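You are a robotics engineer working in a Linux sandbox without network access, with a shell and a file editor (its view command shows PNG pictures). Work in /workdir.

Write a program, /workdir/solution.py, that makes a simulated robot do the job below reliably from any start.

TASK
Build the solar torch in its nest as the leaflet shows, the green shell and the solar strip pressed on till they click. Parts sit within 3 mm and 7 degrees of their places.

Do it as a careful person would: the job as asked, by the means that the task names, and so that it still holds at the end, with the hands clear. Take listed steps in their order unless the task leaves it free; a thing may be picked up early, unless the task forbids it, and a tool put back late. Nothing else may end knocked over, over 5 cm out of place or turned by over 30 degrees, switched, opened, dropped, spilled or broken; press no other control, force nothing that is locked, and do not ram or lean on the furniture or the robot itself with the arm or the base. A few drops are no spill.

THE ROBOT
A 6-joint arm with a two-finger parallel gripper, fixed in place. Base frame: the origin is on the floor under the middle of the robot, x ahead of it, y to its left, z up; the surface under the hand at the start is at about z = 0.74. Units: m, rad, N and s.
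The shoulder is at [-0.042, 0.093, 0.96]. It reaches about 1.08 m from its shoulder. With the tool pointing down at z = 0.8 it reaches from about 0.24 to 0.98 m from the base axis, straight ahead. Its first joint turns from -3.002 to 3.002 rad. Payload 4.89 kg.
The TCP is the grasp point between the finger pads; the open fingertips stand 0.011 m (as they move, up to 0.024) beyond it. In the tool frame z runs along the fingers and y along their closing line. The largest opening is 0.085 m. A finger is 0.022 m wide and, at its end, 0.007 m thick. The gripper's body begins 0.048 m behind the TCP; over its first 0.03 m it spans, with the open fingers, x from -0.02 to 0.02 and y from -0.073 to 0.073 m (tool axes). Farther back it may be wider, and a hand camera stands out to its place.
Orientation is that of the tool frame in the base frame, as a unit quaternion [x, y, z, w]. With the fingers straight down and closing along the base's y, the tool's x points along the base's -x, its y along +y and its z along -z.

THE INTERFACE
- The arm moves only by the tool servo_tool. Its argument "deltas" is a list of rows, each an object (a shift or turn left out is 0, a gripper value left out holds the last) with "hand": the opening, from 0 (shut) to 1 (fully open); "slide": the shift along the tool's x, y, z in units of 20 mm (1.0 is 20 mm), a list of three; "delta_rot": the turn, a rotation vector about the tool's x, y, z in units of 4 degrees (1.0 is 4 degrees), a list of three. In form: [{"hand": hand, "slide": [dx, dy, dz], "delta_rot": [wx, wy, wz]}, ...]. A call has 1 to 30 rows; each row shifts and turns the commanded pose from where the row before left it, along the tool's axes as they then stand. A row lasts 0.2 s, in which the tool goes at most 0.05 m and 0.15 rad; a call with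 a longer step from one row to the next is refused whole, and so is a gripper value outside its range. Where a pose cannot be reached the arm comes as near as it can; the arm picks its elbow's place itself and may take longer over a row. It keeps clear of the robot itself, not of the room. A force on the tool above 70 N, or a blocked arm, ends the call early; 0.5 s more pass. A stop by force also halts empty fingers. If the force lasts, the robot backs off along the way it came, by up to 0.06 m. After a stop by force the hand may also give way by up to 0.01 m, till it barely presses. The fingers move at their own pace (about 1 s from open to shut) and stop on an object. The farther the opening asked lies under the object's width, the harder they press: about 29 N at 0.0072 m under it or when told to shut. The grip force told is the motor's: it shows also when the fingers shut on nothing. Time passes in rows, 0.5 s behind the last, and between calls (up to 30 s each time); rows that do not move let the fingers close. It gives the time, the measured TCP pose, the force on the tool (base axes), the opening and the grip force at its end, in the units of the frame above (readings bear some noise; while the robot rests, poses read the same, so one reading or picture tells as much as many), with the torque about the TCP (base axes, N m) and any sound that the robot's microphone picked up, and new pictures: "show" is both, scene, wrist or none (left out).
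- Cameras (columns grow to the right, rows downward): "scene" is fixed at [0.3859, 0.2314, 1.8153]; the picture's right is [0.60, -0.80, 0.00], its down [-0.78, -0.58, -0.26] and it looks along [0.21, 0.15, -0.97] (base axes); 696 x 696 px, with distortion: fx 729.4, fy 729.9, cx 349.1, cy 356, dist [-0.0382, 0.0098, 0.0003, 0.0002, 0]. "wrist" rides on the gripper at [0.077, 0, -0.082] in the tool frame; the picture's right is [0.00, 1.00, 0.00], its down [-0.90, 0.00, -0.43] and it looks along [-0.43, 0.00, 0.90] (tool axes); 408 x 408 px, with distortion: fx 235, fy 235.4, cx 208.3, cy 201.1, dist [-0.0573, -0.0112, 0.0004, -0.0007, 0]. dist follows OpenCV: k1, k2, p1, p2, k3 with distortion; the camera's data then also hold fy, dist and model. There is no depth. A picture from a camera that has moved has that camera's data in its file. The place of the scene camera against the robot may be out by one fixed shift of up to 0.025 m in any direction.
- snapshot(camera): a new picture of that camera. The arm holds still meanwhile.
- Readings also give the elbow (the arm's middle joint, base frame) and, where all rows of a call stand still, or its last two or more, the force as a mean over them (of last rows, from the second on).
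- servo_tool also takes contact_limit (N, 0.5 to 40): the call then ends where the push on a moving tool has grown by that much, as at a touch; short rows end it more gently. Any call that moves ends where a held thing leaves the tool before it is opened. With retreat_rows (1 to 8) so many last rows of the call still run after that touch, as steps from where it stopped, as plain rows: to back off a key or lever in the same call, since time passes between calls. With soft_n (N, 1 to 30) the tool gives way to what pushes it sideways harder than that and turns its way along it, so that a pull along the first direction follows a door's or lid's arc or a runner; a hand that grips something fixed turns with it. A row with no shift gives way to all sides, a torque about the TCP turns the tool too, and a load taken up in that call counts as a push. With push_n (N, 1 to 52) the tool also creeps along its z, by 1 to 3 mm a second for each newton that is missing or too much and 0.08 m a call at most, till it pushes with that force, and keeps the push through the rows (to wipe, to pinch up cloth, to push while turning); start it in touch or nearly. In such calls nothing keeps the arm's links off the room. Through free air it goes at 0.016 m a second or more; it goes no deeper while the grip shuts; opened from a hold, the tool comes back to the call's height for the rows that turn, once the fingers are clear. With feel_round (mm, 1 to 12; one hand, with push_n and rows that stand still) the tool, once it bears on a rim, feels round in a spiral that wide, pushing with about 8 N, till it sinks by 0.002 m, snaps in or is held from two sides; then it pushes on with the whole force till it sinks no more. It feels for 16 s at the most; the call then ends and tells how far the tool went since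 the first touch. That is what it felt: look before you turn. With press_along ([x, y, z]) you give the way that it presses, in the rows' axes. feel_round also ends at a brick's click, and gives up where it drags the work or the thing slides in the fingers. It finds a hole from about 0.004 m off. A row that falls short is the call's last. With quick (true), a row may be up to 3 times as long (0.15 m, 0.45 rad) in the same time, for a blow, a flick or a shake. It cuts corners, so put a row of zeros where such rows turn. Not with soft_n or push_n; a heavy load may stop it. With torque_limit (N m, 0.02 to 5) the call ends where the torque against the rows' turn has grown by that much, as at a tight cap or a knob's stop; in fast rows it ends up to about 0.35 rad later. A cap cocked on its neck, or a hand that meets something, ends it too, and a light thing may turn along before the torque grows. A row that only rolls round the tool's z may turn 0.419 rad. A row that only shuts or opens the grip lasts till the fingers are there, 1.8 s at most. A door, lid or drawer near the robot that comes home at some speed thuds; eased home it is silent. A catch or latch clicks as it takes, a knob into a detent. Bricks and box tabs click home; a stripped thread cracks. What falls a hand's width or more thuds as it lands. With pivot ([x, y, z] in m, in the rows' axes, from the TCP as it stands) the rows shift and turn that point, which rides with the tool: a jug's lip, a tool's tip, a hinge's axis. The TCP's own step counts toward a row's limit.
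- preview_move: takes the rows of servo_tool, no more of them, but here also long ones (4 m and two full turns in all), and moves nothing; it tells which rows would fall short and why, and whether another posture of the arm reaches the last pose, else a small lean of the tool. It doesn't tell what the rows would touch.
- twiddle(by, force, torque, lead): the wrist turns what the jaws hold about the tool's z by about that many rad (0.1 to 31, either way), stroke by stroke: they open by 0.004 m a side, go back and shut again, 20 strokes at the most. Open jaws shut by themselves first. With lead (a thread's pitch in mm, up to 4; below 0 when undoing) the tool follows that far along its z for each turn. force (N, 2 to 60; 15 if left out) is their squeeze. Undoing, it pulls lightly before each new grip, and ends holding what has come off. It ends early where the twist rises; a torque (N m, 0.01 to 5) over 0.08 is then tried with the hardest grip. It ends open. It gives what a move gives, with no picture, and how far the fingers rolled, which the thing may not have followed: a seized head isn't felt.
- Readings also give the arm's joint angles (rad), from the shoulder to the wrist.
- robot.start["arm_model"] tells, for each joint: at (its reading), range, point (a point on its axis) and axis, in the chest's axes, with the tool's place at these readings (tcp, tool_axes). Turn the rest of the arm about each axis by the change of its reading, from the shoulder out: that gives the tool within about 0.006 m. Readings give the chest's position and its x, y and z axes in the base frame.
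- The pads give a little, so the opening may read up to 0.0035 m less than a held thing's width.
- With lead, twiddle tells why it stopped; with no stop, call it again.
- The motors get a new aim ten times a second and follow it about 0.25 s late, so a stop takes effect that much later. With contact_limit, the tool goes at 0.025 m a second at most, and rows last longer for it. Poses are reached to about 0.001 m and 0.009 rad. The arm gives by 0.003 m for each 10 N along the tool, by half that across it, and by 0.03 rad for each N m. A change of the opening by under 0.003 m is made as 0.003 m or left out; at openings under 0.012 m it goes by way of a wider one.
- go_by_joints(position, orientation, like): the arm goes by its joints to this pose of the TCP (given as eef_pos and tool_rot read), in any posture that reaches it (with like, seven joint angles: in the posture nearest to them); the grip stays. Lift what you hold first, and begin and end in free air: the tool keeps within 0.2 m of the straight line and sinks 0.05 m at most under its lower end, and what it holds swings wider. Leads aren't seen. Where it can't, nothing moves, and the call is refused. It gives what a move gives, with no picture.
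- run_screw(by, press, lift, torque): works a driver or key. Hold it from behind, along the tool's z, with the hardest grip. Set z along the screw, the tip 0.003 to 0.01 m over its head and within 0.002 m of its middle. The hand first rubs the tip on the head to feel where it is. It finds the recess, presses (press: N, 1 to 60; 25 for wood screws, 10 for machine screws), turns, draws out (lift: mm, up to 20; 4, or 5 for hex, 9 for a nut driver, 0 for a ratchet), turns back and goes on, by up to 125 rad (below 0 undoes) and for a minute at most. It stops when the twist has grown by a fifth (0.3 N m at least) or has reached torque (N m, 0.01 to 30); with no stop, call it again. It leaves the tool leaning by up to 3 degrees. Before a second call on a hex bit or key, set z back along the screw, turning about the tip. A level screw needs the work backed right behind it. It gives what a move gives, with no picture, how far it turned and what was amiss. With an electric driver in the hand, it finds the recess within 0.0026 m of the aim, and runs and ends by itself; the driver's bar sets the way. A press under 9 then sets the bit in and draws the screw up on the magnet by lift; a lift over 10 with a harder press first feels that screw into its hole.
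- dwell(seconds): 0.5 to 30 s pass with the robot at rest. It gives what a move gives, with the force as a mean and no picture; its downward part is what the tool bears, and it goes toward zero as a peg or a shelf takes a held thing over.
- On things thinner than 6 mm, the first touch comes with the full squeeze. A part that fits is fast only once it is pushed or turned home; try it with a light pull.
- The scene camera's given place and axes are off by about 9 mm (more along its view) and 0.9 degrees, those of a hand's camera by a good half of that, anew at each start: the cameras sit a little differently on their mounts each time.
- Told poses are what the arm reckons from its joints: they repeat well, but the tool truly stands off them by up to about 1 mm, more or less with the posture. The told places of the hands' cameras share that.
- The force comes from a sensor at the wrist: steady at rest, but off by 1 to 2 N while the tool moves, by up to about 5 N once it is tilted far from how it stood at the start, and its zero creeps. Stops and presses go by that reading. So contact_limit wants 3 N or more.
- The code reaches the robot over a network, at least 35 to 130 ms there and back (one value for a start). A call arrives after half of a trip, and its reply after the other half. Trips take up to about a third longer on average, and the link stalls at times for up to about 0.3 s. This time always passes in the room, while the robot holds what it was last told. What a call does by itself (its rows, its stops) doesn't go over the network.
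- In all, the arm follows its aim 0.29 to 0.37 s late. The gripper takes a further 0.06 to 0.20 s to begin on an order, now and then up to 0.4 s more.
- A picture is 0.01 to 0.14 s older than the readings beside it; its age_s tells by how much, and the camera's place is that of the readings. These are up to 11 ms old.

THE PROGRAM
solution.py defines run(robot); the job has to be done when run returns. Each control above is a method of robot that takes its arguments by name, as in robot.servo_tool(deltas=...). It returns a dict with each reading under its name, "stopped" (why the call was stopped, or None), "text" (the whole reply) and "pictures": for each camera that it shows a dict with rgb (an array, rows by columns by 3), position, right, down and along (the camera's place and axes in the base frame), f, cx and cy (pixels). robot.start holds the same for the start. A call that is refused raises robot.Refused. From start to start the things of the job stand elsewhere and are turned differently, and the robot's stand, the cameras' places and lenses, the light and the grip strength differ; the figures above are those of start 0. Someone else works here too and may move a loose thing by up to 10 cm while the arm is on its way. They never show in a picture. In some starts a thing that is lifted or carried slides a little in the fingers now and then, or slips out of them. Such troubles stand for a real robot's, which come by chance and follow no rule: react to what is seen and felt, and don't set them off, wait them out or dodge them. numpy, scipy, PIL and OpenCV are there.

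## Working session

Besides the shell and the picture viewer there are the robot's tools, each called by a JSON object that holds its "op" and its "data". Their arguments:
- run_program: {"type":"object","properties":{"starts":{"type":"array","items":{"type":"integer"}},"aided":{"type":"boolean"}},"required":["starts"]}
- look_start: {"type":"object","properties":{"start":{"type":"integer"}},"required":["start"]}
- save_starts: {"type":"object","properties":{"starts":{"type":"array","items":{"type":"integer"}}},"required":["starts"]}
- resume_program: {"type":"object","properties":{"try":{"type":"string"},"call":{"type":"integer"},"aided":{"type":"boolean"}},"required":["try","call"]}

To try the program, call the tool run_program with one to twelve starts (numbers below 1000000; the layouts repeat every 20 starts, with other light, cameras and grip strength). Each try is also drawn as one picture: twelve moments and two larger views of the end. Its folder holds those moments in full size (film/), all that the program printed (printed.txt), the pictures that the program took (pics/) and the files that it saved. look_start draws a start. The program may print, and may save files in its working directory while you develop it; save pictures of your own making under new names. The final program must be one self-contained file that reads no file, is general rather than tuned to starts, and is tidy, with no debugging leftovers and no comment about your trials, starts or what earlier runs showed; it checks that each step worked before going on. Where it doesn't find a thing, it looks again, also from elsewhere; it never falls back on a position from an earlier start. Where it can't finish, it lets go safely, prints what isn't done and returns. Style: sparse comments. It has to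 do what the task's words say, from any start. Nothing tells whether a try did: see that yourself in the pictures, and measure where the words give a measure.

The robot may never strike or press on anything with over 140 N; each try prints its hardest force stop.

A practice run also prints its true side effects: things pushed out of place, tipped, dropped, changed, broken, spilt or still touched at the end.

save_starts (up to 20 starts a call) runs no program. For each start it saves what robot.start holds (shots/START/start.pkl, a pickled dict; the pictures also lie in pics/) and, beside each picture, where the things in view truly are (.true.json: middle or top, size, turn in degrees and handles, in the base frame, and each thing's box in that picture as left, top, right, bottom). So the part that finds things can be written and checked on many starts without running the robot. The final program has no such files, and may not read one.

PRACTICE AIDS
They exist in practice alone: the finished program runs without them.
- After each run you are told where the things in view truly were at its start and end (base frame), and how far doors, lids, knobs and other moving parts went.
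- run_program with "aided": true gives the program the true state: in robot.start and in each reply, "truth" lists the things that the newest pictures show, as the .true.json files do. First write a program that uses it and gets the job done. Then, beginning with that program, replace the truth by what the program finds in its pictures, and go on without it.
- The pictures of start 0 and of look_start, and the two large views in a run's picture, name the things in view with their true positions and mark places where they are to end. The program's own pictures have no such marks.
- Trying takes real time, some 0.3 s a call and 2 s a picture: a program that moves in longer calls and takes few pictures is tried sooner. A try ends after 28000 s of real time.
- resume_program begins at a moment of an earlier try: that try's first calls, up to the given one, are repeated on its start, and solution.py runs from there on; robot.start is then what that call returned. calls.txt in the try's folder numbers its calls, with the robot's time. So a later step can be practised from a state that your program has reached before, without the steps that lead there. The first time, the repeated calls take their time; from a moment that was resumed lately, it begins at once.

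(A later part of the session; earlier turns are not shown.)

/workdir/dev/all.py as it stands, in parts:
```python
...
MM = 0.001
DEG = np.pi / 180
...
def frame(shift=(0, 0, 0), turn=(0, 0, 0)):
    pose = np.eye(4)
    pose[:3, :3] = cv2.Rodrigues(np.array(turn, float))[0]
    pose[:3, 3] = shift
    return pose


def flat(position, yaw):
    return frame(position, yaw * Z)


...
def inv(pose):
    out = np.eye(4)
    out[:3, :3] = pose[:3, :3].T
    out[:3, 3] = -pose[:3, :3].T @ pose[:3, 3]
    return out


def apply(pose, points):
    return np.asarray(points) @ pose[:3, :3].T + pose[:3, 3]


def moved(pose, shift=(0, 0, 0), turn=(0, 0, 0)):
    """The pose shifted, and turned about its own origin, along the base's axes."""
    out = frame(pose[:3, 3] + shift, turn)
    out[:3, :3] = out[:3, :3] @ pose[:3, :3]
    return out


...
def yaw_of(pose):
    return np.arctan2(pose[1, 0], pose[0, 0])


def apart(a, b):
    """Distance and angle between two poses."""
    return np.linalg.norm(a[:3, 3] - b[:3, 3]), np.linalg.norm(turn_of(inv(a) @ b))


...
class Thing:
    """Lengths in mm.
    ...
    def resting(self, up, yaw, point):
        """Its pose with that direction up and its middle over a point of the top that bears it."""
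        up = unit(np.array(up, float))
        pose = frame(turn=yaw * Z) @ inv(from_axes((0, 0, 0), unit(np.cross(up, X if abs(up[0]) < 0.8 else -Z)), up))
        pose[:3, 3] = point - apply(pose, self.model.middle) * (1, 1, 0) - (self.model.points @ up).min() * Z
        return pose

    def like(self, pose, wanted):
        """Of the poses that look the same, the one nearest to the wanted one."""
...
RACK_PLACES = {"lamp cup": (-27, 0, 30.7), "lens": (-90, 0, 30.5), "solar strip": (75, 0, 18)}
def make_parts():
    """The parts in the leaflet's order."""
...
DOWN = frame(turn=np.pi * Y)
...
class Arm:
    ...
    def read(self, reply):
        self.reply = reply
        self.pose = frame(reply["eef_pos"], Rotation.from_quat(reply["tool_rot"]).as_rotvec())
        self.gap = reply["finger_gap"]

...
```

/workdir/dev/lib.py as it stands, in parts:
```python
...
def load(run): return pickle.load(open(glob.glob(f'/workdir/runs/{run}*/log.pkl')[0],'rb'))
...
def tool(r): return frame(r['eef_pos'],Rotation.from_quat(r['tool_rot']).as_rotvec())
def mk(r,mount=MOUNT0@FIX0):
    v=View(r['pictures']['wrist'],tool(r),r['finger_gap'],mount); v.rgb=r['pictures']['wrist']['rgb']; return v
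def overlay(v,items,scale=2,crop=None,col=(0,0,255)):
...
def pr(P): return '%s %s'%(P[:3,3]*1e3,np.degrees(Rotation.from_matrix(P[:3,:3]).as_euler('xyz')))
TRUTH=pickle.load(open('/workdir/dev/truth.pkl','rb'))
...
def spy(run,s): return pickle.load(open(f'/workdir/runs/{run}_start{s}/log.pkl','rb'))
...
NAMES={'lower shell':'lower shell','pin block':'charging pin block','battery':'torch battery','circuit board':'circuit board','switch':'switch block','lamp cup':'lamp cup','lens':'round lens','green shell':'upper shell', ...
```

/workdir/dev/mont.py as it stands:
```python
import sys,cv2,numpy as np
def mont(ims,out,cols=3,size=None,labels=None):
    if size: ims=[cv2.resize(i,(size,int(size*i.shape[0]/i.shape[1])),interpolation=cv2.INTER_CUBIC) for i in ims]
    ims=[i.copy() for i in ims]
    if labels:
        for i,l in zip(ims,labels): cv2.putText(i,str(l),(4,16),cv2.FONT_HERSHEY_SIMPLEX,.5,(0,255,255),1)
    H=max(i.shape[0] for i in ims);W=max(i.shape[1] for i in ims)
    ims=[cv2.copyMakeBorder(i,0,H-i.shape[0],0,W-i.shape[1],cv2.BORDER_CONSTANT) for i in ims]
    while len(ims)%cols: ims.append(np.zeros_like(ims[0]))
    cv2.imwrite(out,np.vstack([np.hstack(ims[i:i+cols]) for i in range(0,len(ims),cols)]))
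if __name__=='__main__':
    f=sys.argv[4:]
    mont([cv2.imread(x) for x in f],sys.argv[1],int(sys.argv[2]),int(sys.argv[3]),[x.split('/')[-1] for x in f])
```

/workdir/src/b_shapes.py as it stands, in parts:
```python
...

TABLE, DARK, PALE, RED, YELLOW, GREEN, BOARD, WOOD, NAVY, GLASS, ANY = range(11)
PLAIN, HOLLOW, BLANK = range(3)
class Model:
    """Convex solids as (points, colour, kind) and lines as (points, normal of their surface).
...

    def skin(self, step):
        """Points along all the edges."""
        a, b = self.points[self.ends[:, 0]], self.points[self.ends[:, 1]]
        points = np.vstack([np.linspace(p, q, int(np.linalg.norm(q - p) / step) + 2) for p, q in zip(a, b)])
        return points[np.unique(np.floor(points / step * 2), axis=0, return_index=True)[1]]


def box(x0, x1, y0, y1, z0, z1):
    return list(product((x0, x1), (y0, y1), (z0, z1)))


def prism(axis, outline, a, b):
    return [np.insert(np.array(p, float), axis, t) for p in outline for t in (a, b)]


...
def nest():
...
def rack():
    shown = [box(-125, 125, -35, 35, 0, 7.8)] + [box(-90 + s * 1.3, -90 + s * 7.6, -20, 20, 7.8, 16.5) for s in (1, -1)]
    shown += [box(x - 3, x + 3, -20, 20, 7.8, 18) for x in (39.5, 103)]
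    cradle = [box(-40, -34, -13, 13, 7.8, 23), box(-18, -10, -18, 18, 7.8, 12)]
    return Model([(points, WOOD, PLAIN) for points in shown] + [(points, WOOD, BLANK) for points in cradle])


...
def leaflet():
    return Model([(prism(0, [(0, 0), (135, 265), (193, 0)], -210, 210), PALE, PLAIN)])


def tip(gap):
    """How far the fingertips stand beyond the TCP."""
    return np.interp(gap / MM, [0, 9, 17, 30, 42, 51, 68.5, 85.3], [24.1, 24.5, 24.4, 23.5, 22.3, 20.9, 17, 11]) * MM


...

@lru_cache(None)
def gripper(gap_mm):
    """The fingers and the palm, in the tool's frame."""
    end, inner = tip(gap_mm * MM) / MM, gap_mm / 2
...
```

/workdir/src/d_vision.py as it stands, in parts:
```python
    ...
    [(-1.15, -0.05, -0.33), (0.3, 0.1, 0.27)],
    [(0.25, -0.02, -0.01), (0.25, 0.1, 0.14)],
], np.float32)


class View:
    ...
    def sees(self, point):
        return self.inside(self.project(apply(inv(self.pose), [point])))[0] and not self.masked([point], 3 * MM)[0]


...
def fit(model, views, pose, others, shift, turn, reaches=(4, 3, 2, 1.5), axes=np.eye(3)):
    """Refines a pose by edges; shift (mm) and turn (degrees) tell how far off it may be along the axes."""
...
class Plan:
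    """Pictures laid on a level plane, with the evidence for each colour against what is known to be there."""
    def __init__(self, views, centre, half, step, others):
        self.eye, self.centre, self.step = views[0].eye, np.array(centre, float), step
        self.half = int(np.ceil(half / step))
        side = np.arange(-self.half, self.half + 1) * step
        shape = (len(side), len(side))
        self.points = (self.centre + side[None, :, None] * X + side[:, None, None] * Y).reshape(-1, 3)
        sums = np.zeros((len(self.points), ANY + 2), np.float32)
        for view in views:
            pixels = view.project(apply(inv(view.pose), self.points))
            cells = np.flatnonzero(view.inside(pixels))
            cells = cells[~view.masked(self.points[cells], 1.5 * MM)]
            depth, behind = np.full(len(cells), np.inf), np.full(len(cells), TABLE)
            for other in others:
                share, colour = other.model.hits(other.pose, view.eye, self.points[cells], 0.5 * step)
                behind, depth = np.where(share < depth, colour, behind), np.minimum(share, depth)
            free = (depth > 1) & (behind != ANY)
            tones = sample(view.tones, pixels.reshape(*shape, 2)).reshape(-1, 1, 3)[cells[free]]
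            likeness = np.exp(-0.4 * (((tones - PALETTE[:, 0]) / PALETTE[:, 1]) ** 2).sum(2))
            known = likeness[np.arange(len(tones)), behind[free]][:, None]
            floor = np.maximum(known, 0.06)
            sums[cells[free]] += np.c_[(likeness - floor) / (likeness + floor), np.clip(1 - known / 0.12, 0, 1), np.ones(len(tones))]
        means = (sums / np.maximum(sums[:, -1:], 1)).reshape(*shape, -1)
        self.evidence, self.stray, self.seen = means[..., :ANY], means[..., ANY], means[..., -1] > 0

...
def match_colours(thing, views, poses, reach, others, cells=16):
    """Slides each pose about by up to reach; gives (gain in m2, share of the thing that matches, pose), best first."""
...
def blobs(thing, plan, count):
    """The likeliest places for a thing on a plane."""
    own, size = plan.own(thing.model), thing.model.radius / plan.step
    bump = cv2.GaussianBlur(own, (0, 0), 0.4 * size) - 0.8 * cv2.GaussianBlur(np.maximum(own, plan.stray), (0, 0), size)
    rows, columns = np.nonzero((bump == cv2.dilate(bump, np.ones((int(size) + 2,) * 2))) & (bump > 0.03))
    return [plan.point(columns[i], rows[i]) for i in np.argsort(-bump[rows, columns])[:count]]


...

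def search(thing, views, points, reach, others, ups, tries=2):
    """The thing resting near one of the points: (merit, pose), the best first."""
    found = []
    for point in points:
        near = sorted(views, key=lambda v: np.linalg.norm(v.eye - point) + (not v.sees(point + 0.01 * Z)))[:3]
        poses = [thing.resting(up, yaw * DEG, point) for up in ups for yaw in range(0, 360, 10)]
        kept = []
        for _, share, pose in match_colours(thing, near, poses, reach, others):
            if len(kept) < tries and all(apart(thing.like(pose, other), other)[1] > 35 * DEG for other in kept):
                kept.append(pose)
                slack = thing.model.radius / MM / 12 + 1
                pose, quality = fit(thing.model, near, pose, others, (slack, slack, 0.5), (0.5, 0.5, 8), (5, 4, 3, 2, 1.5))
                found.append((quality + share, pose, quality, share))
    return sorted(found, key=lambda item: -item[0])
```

View /workdir/pics/a.png

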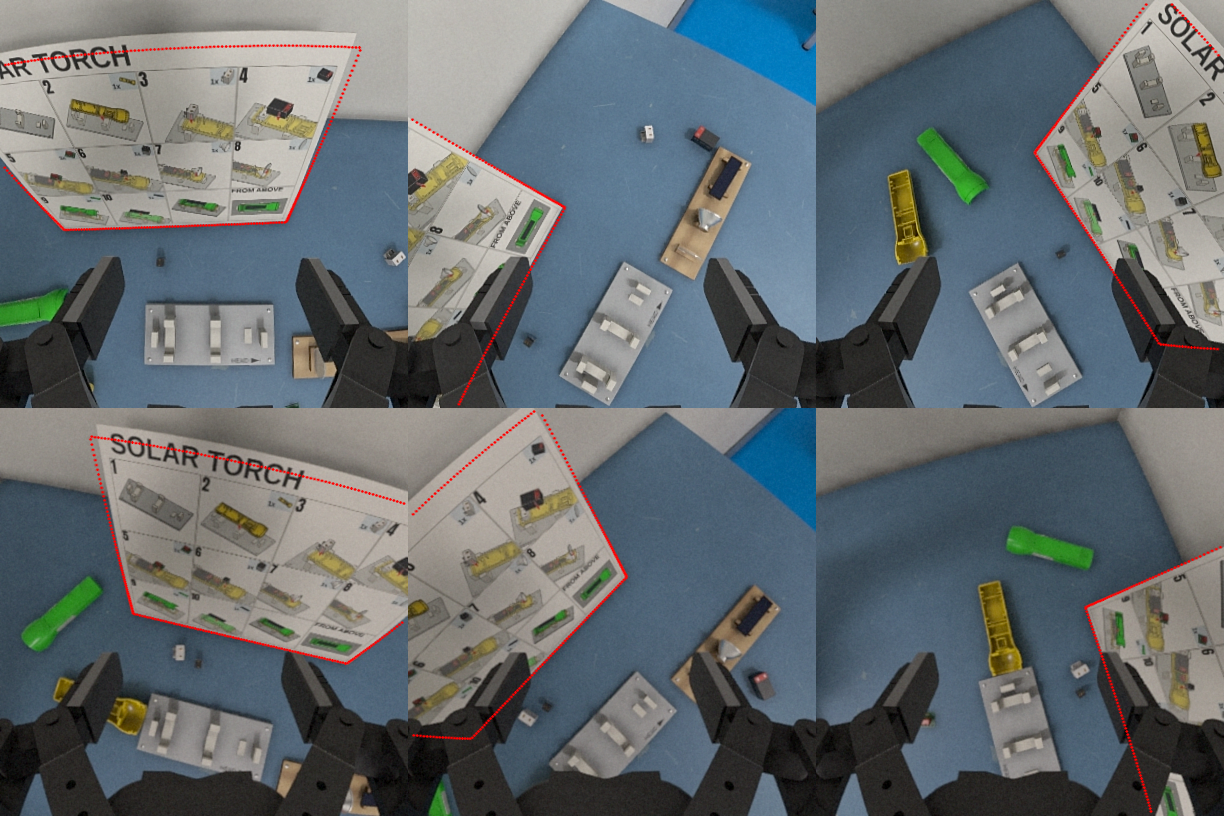

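```bash
cd /workdir; python3 - <<'EOF'
p='src/b_shapes.py'; s=open(p).read()
s=s.replace("NAVY, GLASS, ANY = range(11)","NAVY, GLASS, PAPER, ANY = range(12)")
s=s.replace("Model([(prism(0, [(0, 0), (135, 265), (193, 0)], -210, 210), PALE, PLAIN)])","Model([(prism(0, [(0, 0), (153, 265), (193, 0)], -210, 210), PAPER, PLAIN)])")
s=s.replace('''def tip(gap):''','''def corner(left, back):
    return Model([(box(left - 900, left, -900, 900, 0, 900), ANY, BLANK), (box(-900, 900, back, back + 900, 0, 900), ANY, BLANK)])


def tip(gap):''')
s=s.replace('''    def skin(self, step):
''','''    @lru_cache(None)
    def skin(self, step):
''')
open(p,'w').write(s)
p='src/d_vision.py'; s=open(p).read()
s=s.replace('''    [(0.25, -0.02, -0.01), (0.25, 0.1, 0.14)],
''','''    [(0.25, -0.02, -0.01), (0.25, 0.1, 0.14)],
    [(0.1, 0.05, 0.3), (0.6, 0.15, 0.3)],
''')
s=s.replace('''                behind, depth = np.where(share < depth, colour, behind), np.minimum(share, depth)
''','''                share = np.maximum(share, 1.001 * other.model.hollow.any())
                behind, depth = np.where(share < depth, colour, behind), np.minimum(share, depth)
''')
a=s.index('def search(')
s=s[:a]+'''def refine(thing, views, pose, others, slack=1):
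    """Fits a resting thing's place and heading, by colours and then by edges; gives (merit, pose)."""
    model, centre = thing.model, frame(thing.model.middle)
    poses = [moved(pose @ centre, turn=yaw * DEG * Z) @ inv(centre) for yaw in range(-6, 7, 2)]
    cells = 22 if model.radius < 0.04 else 44
    _, share, pose = match_colours(thing, views, poses, 0.2 * model.radius, others, cells)[0]
    side = model.radius / MM / 20 + 1.5
    pose, quality = fit(model, views, pose, others, (side, side, 0.5 * slack), (0.5 * slack, 0.5 * slack, 8), (6, 4, 3, 2, 1.5))
    return quality + share, pose, quality, share


def search(thing, views, point, reach, others, ups, tries=2, slack=1):
    """Poses of the thing resting near the point, with their merits, the best first."""
    poses = [thing.resting(up, yaw * DEG, point) for up in ups for yaw in range(0, 360, 10)]
    kept = []
    for _, _, pose in match_colours(thing, views, poses, reach, others):
        if len(kept) < tries and all(apart(thing.like(pose, other), other)[1] > 35 * DEG for other in kept):
            kept.append(pose)
    return sorted((refine(thing, views, pose, others, slack) for pose in kept), key=lambda item: -item[0])


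'''
open(p,'w').write(s)
EOF
cat > dev/t_sv.py <<'EOF'
exec(open('/workdir/dev/lib.py').read())
C=pickle.load(open('dev/cal10.pkl','rb'))
for s in map(int,sys.argv[1:]):
    m,P=C[s]
    V=[mk(r,m) for n,kw,r in spy('010',s)[1:] if r.get('pictures')]
    T={t['name']:t for t in TRUTH[s].values()}
    N=Thing('nest',nest(),pose=P); top=P[2,3]
    t0=time.time(); plan=Plan(V[-10:-4],P[:3,3],.8,.008,[N])
    table=cv2.morphologyEx(np.uint8(plan.seen&(plan.stray<.1)),cv2.MORPH_OPEN,np.ones((5,5)))
    n,lab,st,_=cv2.connectedComponentsWithStats(table); q=apply(inv(P),plan.points[(lab==1+st[1:,4].argmax()).ravel()])
    low,high=q.min(0),q.max(0); print(s,'bench',low,high)
    R=Thing('rack',rack()); F=Thing('leaflet',leaflet()); known=[N,Thing('walls',corner(low[0]/MM,high[1]/MM),pose=P)]
    def show(th,res):
        res=sorted(res,key=lambda r:-r[0])
        tr=T.get(NAMES.get(th.name)); mid=apply(res[0][1],th.model.middle)
        e='' if tr is None else '%s yaw %.0f'%((mid-tr['centre'])*1e3,(yaw_of(res[0][1])/DEG-tr['yaw']+180)%360-180)
        print('  ',th.name,pr(inv(P)@res[0][1]) if tr is None or th is F else '',e,['%.2f+%.2f@%.0f'%(a,b,1e3*np.linalg.norm(apply(p,th.model.middle)-mid)) for _,p,a,b in res[:4]],'%.1f'%(time.time()-t0))
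        th.pose=res[0][1]; known.append(th)
    def bl(th,plan,n):
        b=[p*(1,1,0)+top*Z for p in blobs(th,plan,40)]
        return [p for p in b if ((apply(inv(P),p)>low)&(apply(inv(P),p)<high))[:2].all()][:n]
    def near(point): return sorted(V, key=lambda v: np.linalg.norm(v.eye - point) + (not v.sees(point + 0.01 * Z)))[:3]
    def S(th,pts,reach,ups): return [r for p in pts for r in search(th,near(p),p,reach,known,ups)]
    show(R,S(R,bl(R,plan,2),.08,[Z]))
    res=[]
    for x in (-.12,.12):
        poses=[F.resting(Z,yaw_of(P)+y*DEG,apply(P,(x,.28,0))) for y in range(-30,31,6)]
        nr=sorted(V[-10:-4],key=lambda v:np.linalg.norm(v.eye-apply(P,(x,.28,0))))[:3]
        g,sh,p=match_colours(F,nr,poses,.15,known,40)[0]
        res.append(refine(F,nr,refine(F,nr,p,known)[1],known))
    show(F,res)
    parts=make_parts()
    for th in parts:
        if th.name in RACK_PLACES: th.pose=R.pose@frame(np.array(RACK_PLACES[th.name])*MM); known.append(th)
    plan=Plan(V[-10:],P[:3,3]+.01*Z,.72,.003,known)
    for th in sorted([p for p in parts if p.pose is None],key=lambda p:-p.model.radius):
        show(th,S(th,bl(th,plan,3),th.model.radius*.6+.005,th.ups[:1]))
EOF
(python3 dev/t_sv.py 15 0 13 19 2 3 > /tmp/a.txt &  python3 dev/t_sv.py 6 8 11 14 16 18 > /tmp/b.txt; wait); cat /tmp/a.txt /tmp/b.txt | cut -c1-170
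```

```text
15 bench [-0.59 -0.39 -0.  ] [0.59 0.4  0.  ]
   rack [269.9  -38.37   0.69] [-0.07  0.12  0.11]  ['0.69+0.21@0', '0.63+0.21@1'] 1.2
   leaflet [-68.05 187.62   0.41] [0.8  0.46 2.92] [-1.62 -0.13  0.43] yaw 1 ['0.74+0.17@0', '0.74+0.17@0'] 2.4
   lower shell  [-1.28 -0.21 -1.47] yaw 0 ['0.72+0.70@0', '0.35+0.54@3'] 7.9
   green shell  [-0.19 -0.09 -0.55] yaw 0 ['0.56+0.60@0', '0.28+0.47@4'] 9.1
   battery  [-0.5  -0.98 -0.78] yaw 0 ['0.70+0.13@0', '0.33+0.03@2', '0.13+-0.10@511', '0.12+-0.10@513'] 10.8
   pin block  [-0.64  0.1  -1.37] yaw 1 ['0.68+0.52@0', '0.49+0.44@5'] 11.3
   circuit board  [-1.85 -0.72 -1.03] yaw -0 ['0.59+0.14@0', '0.52+0.15@1', '0.00+0.00@303', '0.00+0.00@303'] 13.7
   switch  [ 0.75 -0.3  -0.01] yaw 1 ['0.64+0.25@0', '0.41+0.14@1', '0.01+0.00@493', '0.00+0.00@495'] 15.4
0 bench [-0.59 -0.39 -0.  ] [0.59 0.41 0.  ]
   rack [273.73 -39.96   0.29] [-0.    0.9   0.03]  ['0.55+0.25@0', '0.55+0.25@0'] 1.0
   leaflet [ 86.28 196.36  -0.58] [1.36 0.37 1.08]  ['0.81+0.14@0', '0.72+0.14@1'] 1.9
   lower shell  [ 0.17 -0.18 -0.61] yaw -0 ['0.86+0.58@0', '0.26+0.46@2'] 5.5
   green shell  [-0.11  0.57 -0.24] yaw -1 ['0.54+0.62@0', '0.24+0.57@1'] 6.7
   battery  [-0.36 -0.34 -0.28] yaw -0 ['0.64+0.40@0', '0.18+0.15@1', '0.23+-0.73@110', '0.13+-0.77@119'] 8.0
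   pin block  [ 0.17 -1.76 -0.72] yaw -1 ['0.63+0.61@0', '0.35+0.45@2', '0.41+0.08@198', '0.30+0.07@198'] 9.9
   circuit board  [ 0.3  -0.12 -0.65] yaw -0 ['0.69+0.39@0', '0.44+0.35@2', '0.13+-0.01@108', '0.07+-0.01@109'] 12.7
   switch  [-0.02  0.23  0.29] yaw 178 ['0.53+0.34@0', '0.26+0.18@1', '0.00+0.00@106', '0.00+0.00@105'] 14.2
13 bench [-0.59 -0.38 -0.  ] [0.59 0.41 0.  ]
   rack [273.15 -39.84  -0.04] [0.03 0.53 0.01]  ['0.43+0.16@0', '0.43+0.16@1'] 0.9
   leaflet [ 18.62 184.87  -0.1 ] [ 1.04 -0.02  0.74] [-0.16 -2.32  0.57] yaw -0 ['0.77+0.17@0', '0.70+0.14@2'] 2.0
   lower shell  [-0.59 -0.69 -1.45] yaw -0 ['0.75+0.49@0', '0.29+0.37@1'] 6.0
   green shell  [-1.61  0.82 -0.46] yaw -0 ['0.61+0.65@0', '0.30+0.57@2'] 7.0
   battery  [ 0.24 -0.8  -0.71] yaw 1 ['0.73+0.25@0', '0.29+0.07@1', '0.06+-0.40@357', '0.06+-0.40@357'] 8.1
   pin block  [-0.6   0.88 -0.98] yaw -0 ['0.72+0.55@0', '0.26+0.37@4', '0.15+-0.17@332', '0.14+-0.18@334'] 9.1
   circuit board  [-0.45 -0.83 -0.84] yaw 0 ['0.68+0.29@0', '0.50+0.26@1', '0.56+-0.00@329', '0.56+-0.00@329'] 11.8
   switch  [-0.58  0.23  0.3 ] yaw -1 ['0.42+0.23@0', '0.33+0.15@1', '0.36+-0.12@303', '0.01+0.00@399'] 13.6
19 bench [-0.59 -0.38 -0.  ] [0.6  0.41 0.  ]
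   rack [273.61 -40.55   0.12] [-0.09  0.09  0.06]  ['0.57+0.17@0', '0.57+0.17@0'] 0.7
   leaflet [  1.47 193.58  -0.85] [ 0.97 -0.41 -0.09] [-1.3  -0.52 -0.23] yaw -0 ['0.76+0.12@0', '0.71+0.16@0'] 1.8
   lower shell  [ 0.61  1.45 -1.34] yaw -0 ['0.72+0.65@0', '0.35+0.52@1'] 5.8
   green shell  [ 0.26 -0.7  -0.4 ] yaw -0 ['0.64+0.52@0', '0.37+0.45@3'] 6.9
   battery  [ 0.   -0.33 -0.51] yaw 1 ['0.78+0.19@0', '0.41+0.08@2', '0.14+-0.28@401', '0.14+-0.28@401'] 8.2
   pin block  [ 0.06  0.07 -0.95] yaw 0 ['0.76+0.61@0', '0.58+0.37@8', '0.25+-0.20@341', '0.21+-0.17@347'] 9.4
   circuit board  [ 0.04 -0.16 -0.7 ] yaw -0 ['0.63+0.39@0', '0.62+0.34@0', '0.58+-0.02@240', '0.49+-0.02@240'] 12.0
   switch  [-0.7   0.41  0.04] yaw -177 ['0.68+0.28@0', '0.28+0.21@0', '0.24+0.07@100', '0.24+0.00@368'] 13.8
2 bench [-0.59 -0.38 -0.  ] [0.59 0.41 0.  ]
   rack [270.68 -39.3   -0.44] [ 0.24 -0.03  0.44]  ['0.71+0.23@0', '0.60+0.23@0'] 0.8
   leaflet [ 11.69 186.84  -0.03] [1.11 0.12 2.03]  ['0.74+0.17@0', '0.68+0.14@0'] 1.9
   lower shell  [-0.35  1.38 -0.72] yaw -1 ['0.77+0.72@0', '0.32+0.56@2'] 6.2
   green shell  [1.71 2.36 0.32] yaw 0 ['0.61+0.46@0', '0.23+0.37@2'] 7.2
   battery  [-0.07  1.13  0.12] yaw 1 ['0.73+0.38@0', '0.42+0.14@1', '0.13+-0.40@250', '0.09+-0.38@248'] 9.2
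   pin block  [ 2.46 -0.01 -0.56] yaw -0 ['0.73+0.40@0', '0.45+0.28@3'] 9.7
   circuit board  [-0.14  1.42 -0.3 ] yaw 177 ['0.58+0.27@0', '0.49+0.23@3', '0.17+-0.00@206', '0.17+-0.00@206'] 11.9
   switch  [0.23 2.13 0.61] yaw -174 ['0.64+0.29@0', '0.33+0.28@0', '0.59+0.01@415', '0.37+0.00@414'] 13.9
3 bench [-0.59 -0.39 -0.  ] [0.59 0.4  0.  ]
   rack [271.51 -39.13   0.09] [ 0.08 -0.69  0.53]  ['0.60+0.16@0', '0.46+0.16@1'] 0.9
   leaflet [ 19.87 185.34   0.35] [0.94 0.03 3.83] [-1.72 -0.92  1.36] yaw -1 ['0.69+0.18@0', '0.69+0.18@0'] 1.9
   lower shell  [ 0.03  1.97 -0.77] yaw -0 ['0.52+0.70@0', '0.33+0.55@2'] 5.6
   green shell  [-0.73  1.63 -0.1 ] yaw 0 ['0.46+0.34@0', '0.29+0.29@6'] 6.4
   battery  [ 1.48 -0.05 -0.05] yaw 2 ['0.66+0.11@0', '0.21+0.03@3', '0.08+-0.80@500', '0.06+-0.80@488'] 7.7
   pin block  [-0.3   0.47 -0.25] yaw -0 ['0.69+0.40@0', '0.58+0.05@440', '0.54+0.05@445', '0.27+0.29@4'] 9.6
   circuit board  [ 0.17  0.46 -0.29] yaw -0 ['0.66+0.38@0', '0.50+0.32@2', '0.00+-0.00@269', '0.00+-0.00@269'] 12.0
   switch  [ 0.49 -0.08  0.54] yaw 21 ['0.31+0.23@0', '0.27+0.24@1', '0.00+0.00@496', '0.00+0.00@498'] 13.0
6 bench [-0.6  -0.39 -0.  ] [0.59 0.41 0.  ]
   rack [270.62 -39.06   0.04] [0.08 0.11 0.21]  ['0.75+0.18@0', '0.70+0.18@0'] 1.1
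   leaflet [ -7.84 186.26  -0.01] [ 1.12  0.01 -0.51]  ['0.73+0.17@0', '0.73+0.17@0'] 2.5
   lower shell  [-1.26  0.97 -0.7 ] yaw -0 ['0.75+0.73@0', '0.35+0.57@2'] 7.5
   green shell  [-0.35  0.42  0.58] yaw -0 ['0.75+0.55@0', '0.35+0.45@4'] 8.5
   battery  [ 0.72  0.5  -0.22] yaw 0 ['0.83+0.24@0', '0.38+0.02@3', '0.30+-0.43@391', '0.26+-0.41@398'] 10.4
   pin block  [ 1.34  0.94 -0.61] yaw 0 ['0.70+0.59@0', '0.40+0.46@2', '0.35+-0.03@216', '0.20+-0.03@218'] 11.6
   circuit board  [ 0.62  0.94 -0.25] yaw -1 ['0.79+0.23@0', '0.60+0.17@0', '0.60+-0.02@398', '0.60+-0.02@398'] 14.0
   switch  [0.11 0.89 0.82] yaw 0 ['0.74+0.27@0', '0.33+0.23@0', '0.39+0.00@345', '0.25+0.08@101'] 16.0
8 bench [-0.59 -0.39 -0.  ] [0.59 0.41 0.  ]
   rack [273.16 -40.14   0.5 ] [ -0.11  -1.58 179.96]  ['0.58+0.21@0', '0.52+0.21@2'] 1.3
   leaflet [ 10.24 189.47  -0.1 ] [ 1.04 -0.12 -2.4 ]  ['0.72+0.15@0', '0.74+0.12@0'] 2.8
   lower shell  [-1.    0.5  -1.29] yaw 1 ['0.69+0.68@0', '0.35+0.48@1'] 6.3
   green shell  [-0.27  0.05 -0.43] yaw -0 ['0.57+0.56@0', '0.20+0.45@2'] 7.3
   battery  [-0.29 -0.93 -0.72] yaw 0 ['0.73+0.32@0', '0.38+0.15@3', '0.18+-0.10@273', '0.16+-0.11@273'] 9.3
   pin block  [ 0.27  0.69 -1.35] yaw -0 ['0.91+0.66@0', '0.69+0.40@8', '0.23+0.42@380', '0.26+0.38@380'] 11.1
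   circuit board  [-1.78 -2.01 -0.92] yaw 170 ['0.49+0.13@0', '0.42+0.14@3', '0.15+-0.01@295', '0.15+-0.01@295'] 13.5
   switch  [-0.15 -0.17 -0.01] yaw -0 ['0.62+0.42@0', '0.40+0.37@1', '0.19+0.02@207', '0.14+0.03@208'] 15.3
11 bench [-0.6  -0.39 -0.  ] [0.6  0.41 0.  ]
   rack [270.65 -39.33   0.36] [-0.06  0.88  0.1 ]  ['0.53+0.21@0', '0.47+0.21@2'] 0.8
   leaflet [ 1.47 78.39 -1.25] [0.68 1.66 4.35] [ 7.54 -3.37 -1.18] yaw 3 ['0.38+0.25@0', '0.21+0.30@3'] 1.9
   lower shell  [-0.76  0.74 -1.18] yaw -0 ['0.71+0.68@0', '0.35+0.52@4'] 5.2
   green shell  [-0.48  1.81 -0.38] yaw -1 ['0.63+0.46@0', '0.25+0.38@7'] 6.2
   battery  [-0.27 -0.49 -0.24] yaw -0 ['0.70+0.28@0', '0.19+0.05@3', '0.28+-0.34@399', '0.24+-0.35@406'] 8.3
   pin block  [ 0.57 -1.01 -1.1 ] yaw -0 ['0.69+0.29@0', '0.48+0.26@219', '0.39+0.20@2', '0.42+0.13@618'] 9.7
   circuit board  [-0.47  0.07 -0.74] yaw 180 ['0.62+0.26@0', '0.49+0.20@1', '0.63+-0.05@242', '0.59+-0.04@242'] 12.5
   switch  [0.01 1.16 0.09] yaw -3 ['0.55+0.33@0', '0.50+0.29@1', '0.27+0.06@640', '0.18+0.07@639'] 14.4
14 bench [-0.59 -0.39 -0.  ] [0.59 0.4  0.  ]
   rack [270.63 -39.95  -0.02] [ 0.03 -0.13  0.05]  ['0.75+0.22@0', '0.69+0.22@0'] 1.0
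   leaflet [ 16.95 170.47  -0.01] [0.83 0.38 4.6 ]  ['0.73+0.19@0', '0.73+0.14@1'] 2.2
   lower shell  [-0.42 -0.39 -1.4 ] yaw 0 ['0.72+0.61@0', '0.37+0.45@2'] 6.5
   green shell  [-0.02  0.7  -0.02] yaw 0 ['0.47+0.61@0', '0.24+0.48@3'] 7.5
   battery  [ 1.07  0.69 -0.25] yaw -1 ['0.76+0.15@0', '0.40+-0.01@1', '0.34+-0.44@227', '0.22+-0.42@219'] 8.6
   pin block  [ 0.66  0.48 -0.75] yaw -0 ['0.71+0.40@0', '0.42+0.30@4', '0.26+-0.23@118', '0.27+-0.27@117'] 10.3
   circuit board  [ 0.21  0.39 -0.44] yaw -3 ['0.72+0.16@0', '0.55+0.15@1', '0.27+-0.01@230', '0.27+-0.01@230'] 12.8
   switch  [0.55 0.61 0.56] yaw -179 ['0.55+0.25@0', '0.37+0.16@1', '0.14+0.03@103', '0.12+0.03@102'] 14.9
16 bench [-0.6  -0.39 -0.  ] [0.59 0.41 0.  ]
   rack [270.66 -40.06   0.15] [-0.1  -0.09  0.03]  ['0.79+0.17@0', '0.71+0.17@0'] 1.0
   leaflet [123.61 130.38  -0.35] [ 0.26  0.49 17.1 ] [-0.94 -0.81 -0.97] yaw -0 ['0.71+0.29@0', '0.46+0.27@4'] 2.2
   lower shell  [-1.04 -0.48 -1.29] yaw 0 ['0.76+0.47@0', '0.32+0.36@1'] 6.0
   green shell  [-0.41  0.64 -0.34] yaw -1 ['0.56+0.65@0', '0.28+0.58@3'] 7.0
   battery  [-0.26  0.05 -0.06] yaw -1 ['0.73+0.10@0', '0.16+-0.07@1', '0.25+-0.45@164', '0.28+-0.49@293'] 8.9
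   pin block  [-0.15 -1.05 -1.09] yaw -0 ['0.68+0.46@0', '0.44+0.37@4', '0.38+0.09@378', '0.30+0.11@378'] 10.5
   circuit board  [-0.48 -1.12 -0.9 ] yaw 0 ['0.76+0.14@0', '0.68+0.17@0', '0.54+-0.04@153', '0.50+-0.05@152'] 13.1
   switch  [-0.47  0.71 -0.02] yaw -2 ['0.74+0.20@0', '0.55+0.11@1', '0.35+0.16@502', '0.48+-0.01@232'] 15.3
18 bench [-0.59 -0.39 -0.  ] [0.59 0.4  0.  ]
   rack [272.71 -39.36   0.22] [  -0.09   -0.47 -179.74]  ['0.48+0.16@0', '0.46+0.16@0'] 0.7
   leaflet [101.63  80.31  -0.46] [ 0.8  -0.22 -0.6 ]  ['0.54+0.31@0', '0.23+0.31@3'] 1.8
   lower shell  [-0.44 -1.11 -1.15] yaw 0 ['0.60+0.46@0', '0.36+0.36@0'] 5.6
   green shell  [-0.24 -0.35 -0.41] yaw 0 ['0.53+0.40@0', '0.26+0.33@2'] 6.5
   battery  [-0.43 -0.32 -0.24] yaw 0 ['0.60+0.24@0', '0.17+0.00@2', '0.40+-0.34@299', '0.18+-0.20@194'] 8.2
   pin block  [ 1.   -1.58 -0.94] yaw -0 ['0.67+0.62@0', '0.40+0.47@2', '0.33+0.35@160', '0.31+0.37@162'] 9.2
   circuit board  [ 1.04  0.51 -0.55] yaw 177 ['0.64+0.15@0', '0.57+0.11@1', '0.49+-0.05@320', '0.49+-0.05@320'] 10.7
   switch  [-0.6   0.91  0.29] yaw -179 ['0.54+0.19@0', '0.50+0.17@1', '0.12+0.00@185', '0.11+0.00@185'] 11.6
```

```bash
cd /workdir; sed -i 's/(153, 265)/(149, 265)/' src/b_shapes.py; python3 -c "
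exec(open('dev/lib.py').read())
L=load('007')
for t,r in L:
    if 'heard' in r['text']: print(t,[k for k in r],[l for l in r['text'].split('\n') if 'heard' in l], r.get('heard'))
print(set((r['stopped'] or '')[:150] for t,r in L+load('008')))
"; cat runs/007_start0/printed.txt | cut -c1-190 | sed -n '1,200p' | grep -v "^[0-9]* look" | head -90
```

```text
push 30 ['stopped', 'text', 'time', 'eef_pos', 'tool_rot', 'ft_force', 'mean force', 'moment', 'finger_gap', 'finger_force', 'joint angles', 'elbow', "joints allow a turn about the tool's z of", 'chest position', 'chest axes', 'heard', 'truth', 'pictures'] ['heard: snap'] snap
push 20 ['stopped', 'text', 'time', 'eef_pos', 'tool_rot', 'ft_force', 'mean force', 'moment', 'finger_gap', 'finger_force', 'joint angles', 'elbow', "joints allow a turn about the tool's z of", 'chest position', 'chest axes', 'heard', 'truth', 'pictures'] ['heard: snap'] snap
{'', "stopped in row 11: the force on the tool changed by as much as was asked; the commanded pose now lies on the row's line, as far along as the tool got", "stopped in row 17: the force on the tool changed by as much as was asked; the commanded pose now lies on the row's line, as far along as the tool got", "stopped in row 12: the force on the tool changed by as much as was asked; the commanded pose now lies on the row's line, as far along as the tool got", "stopped in row 6: the force on the tool changed by as much as was asked; the commanded pose now lies on the row's line, as far along as the tool got", "stopped in row 4: the force on the tool changed by as much as was asked; the commanded pose now lies on the row's line, as far along as the tool got", "stopped in row 9: the force on the tool changed by as much as was asked; the commanded pose now lies on the row's line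, as far along as the tool got", "stopped in row 14: the force on the tool changed by as much as was asked; the commanded pose now lies on the row's line, as far along as the tool got", "stopped in row 5: the force on the tool changed by as much as was asked; the commanded pose now lies on the row's line, as far along as the tool got", "stopped in row 16: the force on the tool changed by as much as was asked; the commanded pose now lies on the row's line, as far along as the tool got", "stopped in row 3: the force on the tool changed by as much as was asked; the commanded pose now lies on the row's line, as far along as the tool got", "stopped in row 7: the force on the tool changed by as much as was asked; the commanded pose now lies on the row's line, as far along as the tool got"}
2 lower shell pre tcp [-134.     74.32   -7.6 ] err [-0.18 -0.19 -0.02] gap 0.0544 0.1 F [0.   0.42 0.  ] None []
3 lower shell grip tcp [-134.     74.46   -7.  ] err [-0.08 -0.09  0.58] gap 0.0376 28.9 F [0.07 0.21 1.  ] None []
4 lower shell over tcp [-10.96  -0.35  38.1 ] err [-0.19 -0.24 -0.15] gap 0.0372 29.0 F [ 0.07  0.07 -0.7 ] None []
5 lower shell down tcp [-11.03   0.    10.9 ] err [0. 0. 0.] gap 0.0372 28.8 F [-0.14  0.28  0.3 ] stopped in row 16: the force on the tool changed by as much as was asked; the commanded pos
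    off seat [-0.03  0.    0.6 ]
    lower shell [  0.14   0.71 -13.2 ] -45.0 3 [0.75, 0.784]
6 lower shell open tcp [-11.03  -0.14  10.9 ] err [-0.1 -0.1  0. ] gap 0.05 0.1 F [0.07 0.07 0.  ] None []
    lower shell [  0.14   0.71 -13.2 ] -45.0 3 [0.751, 0.784]
22 charging pin block pre tcp [246.36  20.79  -1.6 ] err [-0.24  0.03 -0.59] gap 0.0384 0.1 F [-0.14  0.14  0.8 ] None []
23 charging pin block grip tcp [246.36  20.79  -1.4 ] err [-0.24  0.03 -0.39] gap 0.026 28.8 F [0.  0.  1.1] None []
24 charging pin block over tcp [-65.83  -0.07  51.9 ] err [-0.25  0.16 -0.22] gap 0.026 28.8 F [0.07 0.64 0.4 ] None []
25 charging pin block down tcp [-65.55   0.21  26.  ] err [0. 0. 0.] gap 0.026 28.7 F [0.21 0.21 0.3 ] stopped in row 16: the force on the tool changed by as much as was asked; the commanded
    off seat [-0.05  0.21  1.72]
    charging pin block [-69.86   0.    -2.2 ] -45.0 0 [0.767, 0.788]
26 charging pin block open tcp [-65.62   0.14  26.  ] err [-0.1  0.   0. ] gap 0.034 0.1 F [-0.07  0.35  0.3 ] None []
    charging pin block [-69.86   0.    -2.2 ] -45.0 0 [0.767, 0.788]
30 torch battery pre tcp [115.47  63.43   0.  ] err [-0.12  0.66  0.77] gap 0.038 0.0 F [0.21 0.21 0.4 ] None []
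31 torch battery grip tcp [115.54  63.36  -1.  ] err [-0.12  0.56 -0.23] gap 0.026 28.7 F [ 0.21 -0.07  0.3 ] None []
32 torch battery over tcp [-32.74  -0.21  53.  ] err [-0.33  0.12  0.63] gap 0.026 28.7 F [ 0.14  0.28 -0.4 ] None []
33 torch battery down tcp [-32.6   -0.21  26.2 ] err [0. 0. 0.] gap 0.026 28.6 F [ 0.42 -0.14  0.5 ] stopped in row 17: the force on the tool changed by as much as was asked; the commanded p
    off seat [-0.2  -0.21  1.92]
    torch battery [-33.09  -0.    -2.2 ] -45.0 0 [0.767, 0.789]
34 torch battery open tcp [-32.6   -0.21  26.2 ] err [0. 0. 0.] gap 0.034 0.1 F [ 0.49 -0.07  0.5 ] None []
    torch battery [-33.09  -0.    -2.2 ] -45.0 0 [0.767, 0.789]
38 circuit board pre tcp [ 28.14 143.12 -10.2 ] err [ 0.21  0.4  -0.41] gap 0.0225 0.2 F [-0.14  0.    0.1 ] None []
39 circuit board grip tcp [ 28.14 143.12 -10.1 ] err [ 0.21  0.4  -0.31] gap 0.0101 28.8 F [-0.07 -0.21  0.4 ] None []
40 circuit board over tcp [ 6.65  0.99 57.7 ] err [-0.05  0.07  0.13] gap 0.0 21.6 F [0.28 0.28 0.2 ] None []
41 circuit board down tcp [ 6.65  1.13 24.7 ] err [-0.01  0.27 -0.34] gap 0.0 21.2 F [0.07 0.07 0.7 ] None []
    off seat [-0.45  0.28 -4.59]
    circuit board [ 24.18 106.77 -33.2 ] 35.0 0 [0.74, 0.754]
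42 circuit board open tcp [ 6.58  1.06 25.4 ] err [-0.11  0.27  0.36] gap 0.0181 0.0 F [-0.07  0.21  3.3 ] None []
    circuit board [ 24.18 106.77 -33.2 ] 35.0 0 [0.74, 0.754]
46 switch block pre tcp [18.1  68.45 -0.7 ] err [-0.35  0.17  0.03] gap 0.0244 0.2 F [0.14 0.28 0.  ] None []
47 switch block grip tcp [18.1  68.45 -0.7 ] err [-0.35  0.17  0.03] gap 0.0115 28.8 F [-0.14  0.28  0.2 ] None []
48 switch block over tcp [32.39 -0.14 52.7 ] err [ 0.16 -0.33  0.23] gap 0.0115 28.5 F [-0.35  0.21  0.1 ] None []
49 switch block down tcp [31.96  0.14 26.6 ] err [0. 0. 0.] gap 0.0115 28.4 F [0.28 0.28 0.8 ] stopped in row 16: the force on the tool changed by as much as was asked; the commanded pose no
    off seat [-0.04  0.14  2.14]
    switch block [31.96 -0.   -3.2 ] -45.0 0 [0.767, 0.787]
50 switch block open tcp [31.96  0.14 26.6 ] err [0. 0. 0.] gap 0.0195 0.0 F [0.07 0.35 0.4 ] None []
    switch block [31.96 -0.   -3.2 ] -45.0 0 [0.767, 0.787]
54 lamp cup pre tcp [256.18 -40.09  11.6 ] err [0.19 0.07 0.14] gap 0.0575 0.0 F [-0.   -0.14  0.4 ] None []
55 lamp cup grip tcp [256.26 -40.02  12.1 ] err [0.29 0.07 0.64] gap 0.0403 27.0 F [ 2.62 -0.35  2.6 ] None []
56 lamp cup over tcp [73.19  0.07 49.1 ] err [0.03 0.05 0.2 ] gap 0.0403 27.2 F [0.21 0.21 0.2 ] None []
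57 lamp cup down tcp [73.19  0.49 22.3 ] err [0. 0. 0.] gap 0.0403 27.0 F [-0.07  0.07  1.2 ] stopped in row 17: the force on the tool changed by as much as was asked; the commanded pose now
    off seat [-0.01  0.49  1.47]
    lamp cup [59.54  0.71  0.8 ] -149.0 90 [0.758, 0.804]
58 lamp cup open tcp [73.04  0.49 22.3 ] err [-0.1  0.1  0. ] gap 0.0531 0.1 F [-0.07 -0.21  0.4 ] None []
    lamp cup [60.25  1.41 -1.2 ] -148.0 91 [0.755, 0.803]
62 round lens pre tcp [180.17 -39.46  22.8 ] err [-0.09  0.26  0.18] gap 0.0141 0.1 F [0.42 0.57 0.6 ] None []
63 round lens grip tcp [180.17 -39.46  22.9 ] err [-0.09  0.26  0.28] gap 0.0023 23.6 F [0.35 0.35 0.8 ] None []
64 round lens over tcp [79.27  0.07 60.2 ] err [ 0.21 -0.12  0.01] gap 0.0023 23.4 F [ 0.35 -0.07  0.2 ] None []
65 round lens down tcp [79.27 -0.07 44.5 ] err [0. 0. 0.] gap 0.0023 23.1 F [-0.14 -0.42  1.2 ] stopped in row 12: the force on the tool changed by as much as was asked; the commanded pose n
    off seat [ 0.27 -0.07 12.31]
    round lens [79.34 -0.71 11.8 ] 137.0 90 [0.77, 0.815]
66 round lens open tcp [79.69 -0.07 44.6 ] err [ 0.3 -0.3  0.1] gap 0.0097 0.0 F [ 1.41 -0.14  2.2 ] None []
    round lens [77.22  1.41 -1.2 ] -119.0 87 [0.753, 0.805]
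70 upper shell pre tcp [-315.02  182.36  -16.4 ] err [ 0.13  0.24 -0.41] gap 0.0536 0.0 F [0.35 0.07 0.5 ] None []
71 upper shell grip tcp [-315.02  182.36  -15.9 ] err [0.13 0.24 0.09] gap 0.0367 27.2 F [0.35 0.07 0.5 ] None []
72 upper shell over tcp [-11.03  -0.14  52.1 ] err [-0.1  -0.06 -0.13] gap 0.0397 29.1 F [ 0.28 -0.    0.2 ] None []
73 upper shell down tcp [-10.96   0.35  31.1 ] err [0. 0. 0.] gap 0.0399 28.4 F [0. 0. 1.] stopped in row 14: the force on the tool changed by as much as was asked; the commanded pose now li
    off seat [0.04 0.35 6.8 ]
    upper shell [-0.57 -0.   14.8 ] -45.0 0 [0.781, 0.809]
74 upper shell open tcp [-10.96   0.35  31.1 ] err [0. 0. 0.] gap 0.05 0.1 F [-0.07 -0.07  0.3 ] None []
    upper shell [-0.57 -0.   14.8 ] -45.0 0 [0.781, 0.809]
76 touch tcp [-11.17   0.71  41.9 ] err [0. 0. 0.] gap 0.0 18.9 F [ 0.42 -0.14  1.3 ] stopped in row 6: the force on the tool changed by as much as was asked; the commanded pose now lies on 
77 push 10 tcp [-11.1    0.92  41.5 ] err [ 0.2  0.1 -0.4] gap 0.0 18.9 F [ 0.07 -0.07 10.9 ] None []
78 push 20 tcp [-10.75   2.12  41.3 ] err [ 1.3  0.7 -0.6] gap 0.0 19.4 F [-0.64 -0.35 19.5 ] None []
79 push 30 tcp [-10.89   1.84  40.1 ] err [ 1.   0.6 -1.8] gap 0.0 19.0 F [-1.84 -2.26 29.8 ] None []
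80 push 40 tcp [-10.75   1.98  40.  ] err [ 1.2  0.6 -1.9] gap 0.0 19.4 F [-2.9  -5.02 41.1 ] None []
time: 282.8
eef_pos: [0.5932, 0.3826, 0.8202]
tool_rot: [0.383, 0.924, 0.004, 0.002]
ft_force: [-5.6, -1.5, 41.1]
mean force: [-5.11, -1.08, 38.63]
moment: [-0.05, 0.16, 0.02]
finger_gap: 0.0
finger_force: 19.4
joint angles: [0.417, 0.599, 0.0, 1.665, 2.272, 1.569, 1.203]
elbow: [0.276, 0.1029, 1.3109]
joints allow a turn about the tool's z of: [1.745, -4.189]
chest position: [-0.0006, -0.0004, 0.96]
chest axes: [[1.0, 0.0, 0.0009], [0.0, 1.0, 0.0006], [-0.0009, -0.0006, 1.0]]
    upper shell [ 0.14  0.71 13.8 ] -45.0 1 [0.779, 0.808]
84 solar strip pre tcp [345.99 -36.7    2.4 ] err [0.09 0.01 0.2 ] gap 0.0372 0.0 F [0.14 0.57 0.  ] None []
85 solar strip grip tcp [345.99 -36.7    2.5 ] err [0.09 0.01 0.3 ] gap 0.0248 28.8 F [0.   0.28 0.2 ] None []
86 solar strip over tcp [-11.74  -0.57  68.2 ] err [-0.47 -0.07 -0.14] gap 0.0248 28.8 F [0.35 0.21 0.  ] None []
87 solar strip down tcp [-11.6    0.71  42.7 ] err [0. 0. 0.] gap 0.0248 28.5 F [0.42 0.42 1.2 ] stopped in row 16: the force on the tool changed by as much as was asked; the commanded pose 
    off seat [-0.2   0.71  2.35]
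    solar strip [-11.17   0.71  19.8 ] -45.0 1 [0.798, 0.802]
88 solar strip open tcp [-11.67   0.64  42.7 ] err [-0.1  0.   0. ] gap 0.0328 0.0 F [ 0.21 -0.07  0.1 ] None []
```

```bash
cd /workdir; cat > dev/t_hand.py <<'EOF'
exec(open('/workdir/dev/lib.py').read())
parts={NAMES[p.name]:p for p in make_parts()}
ims=[]
for run,spec in (('007',None),('008',{'lower shell':(-11,-12,42,0),'charging pin block':(0,13.5,26,0),'torch battery':(0,13.5,26,0),'circuit board':(0,6,10,0),'switch block':(0,13,12,0),'lamp cup':(12.7,-3,45,0),'upper shell':(-24,2,42,0),'solar strip':(0,0,25,0)})):
    L=load(run)
    if spec is None: continue
    for i,(tag,r) in enumerate(L):
        n=tag.rsplit(' ',1)[0]
        if not (tag.endswith(' grip') or tag.endswith(' over')) or n not in spec or not r.get('pictures'): continue
        p=parts[n]; gx,tz,w,turn=spec[n]; v=mk(r)
        res=[]
        for f in (0,180):
            G=flat((gx*MM,.00085*(n=='circuit board'),tz*MM+tip(w*MM)),(turn+f)*DEG)@DOWN
            for dz in (0,3,6):
                P=v.tool@frame(dz*MM*Z)@inv(G)
                Q,q=fit(p.model,[v],P,[],(.7,.3,2.5),(.5,3,.5),axes=v.tool[:3,:3])
                res.append((q,f,dz,inv(v.tool)@Q@G,Q))
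        res.sort(key=lambda x:-x[0]); b=res[0]
        print(i,tag,'q %.2f'%b[0],b[1],pr(b[3]),[('%.2f z%.1f'%(x[0],x[3][2,3]*1e3)) for x in res if x[1]==b[1]], 'flip %.2f'%max(x[0] for x in res if x[1]!=b[1]))
        if tag.endswith('over') and L[i+1][0]==tag: ims.append(overlay(v,[(p.model,b[4])],2,(apply(v.tool,(0,0,.015)),75)))
mont(ims,'pics/a.png',4)
EOF
python3 dev/t_hand.py
```

```text
3 lower shell grip q 0.50 0 [-0.15 -0.03  7.41] [-0.33 -0.58 -0.25] ['0.50 z7.4', '0.47 z0.1', '0.35 z2.3'] flip 0.26
4 lower shell over q 0.46 0 [ 0.34 -0.45  0.08] [-1.09 -0.2  -0.1 ] ['0.46 z0.1', '0.46 z7.5', '0.37 z2.1'] flip 0.27
5 lower shell over q 0.39 0 [ 0.43 -0.08 -0.23] [-0.02 -0.47  0.35] ['0.39 z-0.2', '0.35 z1.9', '0.32 z6.8'] flip 0.20
13 charging pin block grip q 0.60 180 [-0.69  0.07 -0.43] [-0.03  0.54  0.08] ['0.60 z-0.4', '0.19 z5.6', '0.16 z2.7'] flip 0.40
14 charging pin block over q 0.85 180 [-1.47  0.16  2.78] [ 0.06  1.58 -0.02] ['0.85 z2.8', '0.85 z2.5', '0.38 z3.5'] flip 0.55
15 charging pin block over q 0.83 180 [-1.41  0.15  2.71] [ 0.04  1.59 -0.02] ['0.83 z2.7', '0.83 z2.4', '0.35 z7.4'] flip 0.50
22 torch battery grip q 0.63 0 [-0.76  0.09  0.53] [-0.1  -0.89 -0.01] ['0.63 z0.5', '0.30 z2.6', '0.16 z5.5'] flip 0.56
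23 torch battery over q 0.67 0 [-0.75  0.19  0.  ] [ 0.1  -0.25  0.08] ['0.67 z0.0', '0.36 z0.9', '0.22 z5.3'] flip 0.57
24 torch battery over q 0.47 0 [-0.66  0.16 -1.64] [-0.    2.56  0.18] ['0.47 z-1.6', '0.42 z1.6', '0.30 z6.4'] flip 0.46
31 circuit board grip q 0.47 0 [ 0.24 -0.03 -0.25] [ 0.02 -0.83 -0.04] ['0.47 z-0.3', '0.45 z0.8', '0.11 z4.7'] flip 0.29
32 circuit board over q 0.40 0 [-0.51 -0.01  0.32] [ 0.01  1.15 -0.  ] ['0.40 z0.3', '0.36 z0.6', '0.17 z4.8'] flip 0.25
33 circuit board over q 0.39 0 [-0.56 -0.02 -0.31] [-0.01  1.19  0.01] ['0.39 z-0.3', '0.16 z5.4', '0.15 z2.7'] flip 0.17
46 switch block grip q 0.58 180 [0.26 0.06 0.52] [-0.01 -0.3   0.02] ['0.58 z0.5', '0.40 z2.6', '0.23 z7.0'] flip 0.58
47 switch block over q 0.62 180 [ 1.06 -0.    0.86] [ 0.   -2.26  0.  ] ['0.62 z0.9', '0.61 z1.1', '0.23 z7.3'] flip 0.62
48 switch block over q 0.57 180 [0.65 0.02 0.63] [ 0.01 -1.17 -0.01] ['0.57 z0.6', '0.50 z1.6', '0.44 z6.4'] flip 0.57
55 lamp cup grip q 0.54 0 [ 0.58 -0.07 -1.04] [ 0.   -0.52 -0.03] ['0.54 z-1.0', '0.48 z3.9', '0.21 z4.6'] flip 0.37
56 lamp cup over q 0.51 0 [ 0.46  0.01 -0.82] [ 0.02 -0.05  0.08] ['0.51 z-0.8', '0.47 z3.8', '0.27 z4.8'] flip 0.42
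57 lamp cup over q 0.38 180 [-0.69  0.03  0.12] [-0.    1.74  0.06] ['0.38 z0.1', '0.34 z3.3', '0.19 z5.9'] flip 0.26
73 upper shell grip q 0.51 0 [0.26 0.09 7.63] [ 0.12 -0.58  0.09] ['0.51 z7.6', '0.44 z3.0', '0.41 z-1.5'] flip 0.27
74 upper shell over q 0.72 0 [ 1.13 -0.07  1.09] [-0.06 -0.66  0.07] ['0.72 z1.1', '0.67 z-0.0', '0.58 z2.3'] flip 0.34
75 upper shell over q 0.69 0 [ 0.34  0.13 -0.55] [-0.09 -0.22  0.23] ['0.69 z-0.6', '0.67 z1.1', '0.59 z2.3'] flip 0.35
88 solar strip grip q 0.84 0 [-0.13  0.18 -0.95] [ 0.03 -0.65  0.15] ['0.84 z-0.9', '0.72 z-0.4', '0.69 z-0.4'] flip 0.84
89 solar strip over q 0.80 0 [ 0.68  0.17 -1.08] [-0.   -1.08  0.11] ['0.80 z-1.1', '0.80 z-1.2', '0.70 z-0.3'] flip 0.80
90 solar strip over q 0.86 0 [-0.08  0.11 -0.98] [ 0.01 -0.66  0.09] ['0.86 z-1.0', '0.74 z-0.1', '0.66 z0.1'] flip 0.86
```

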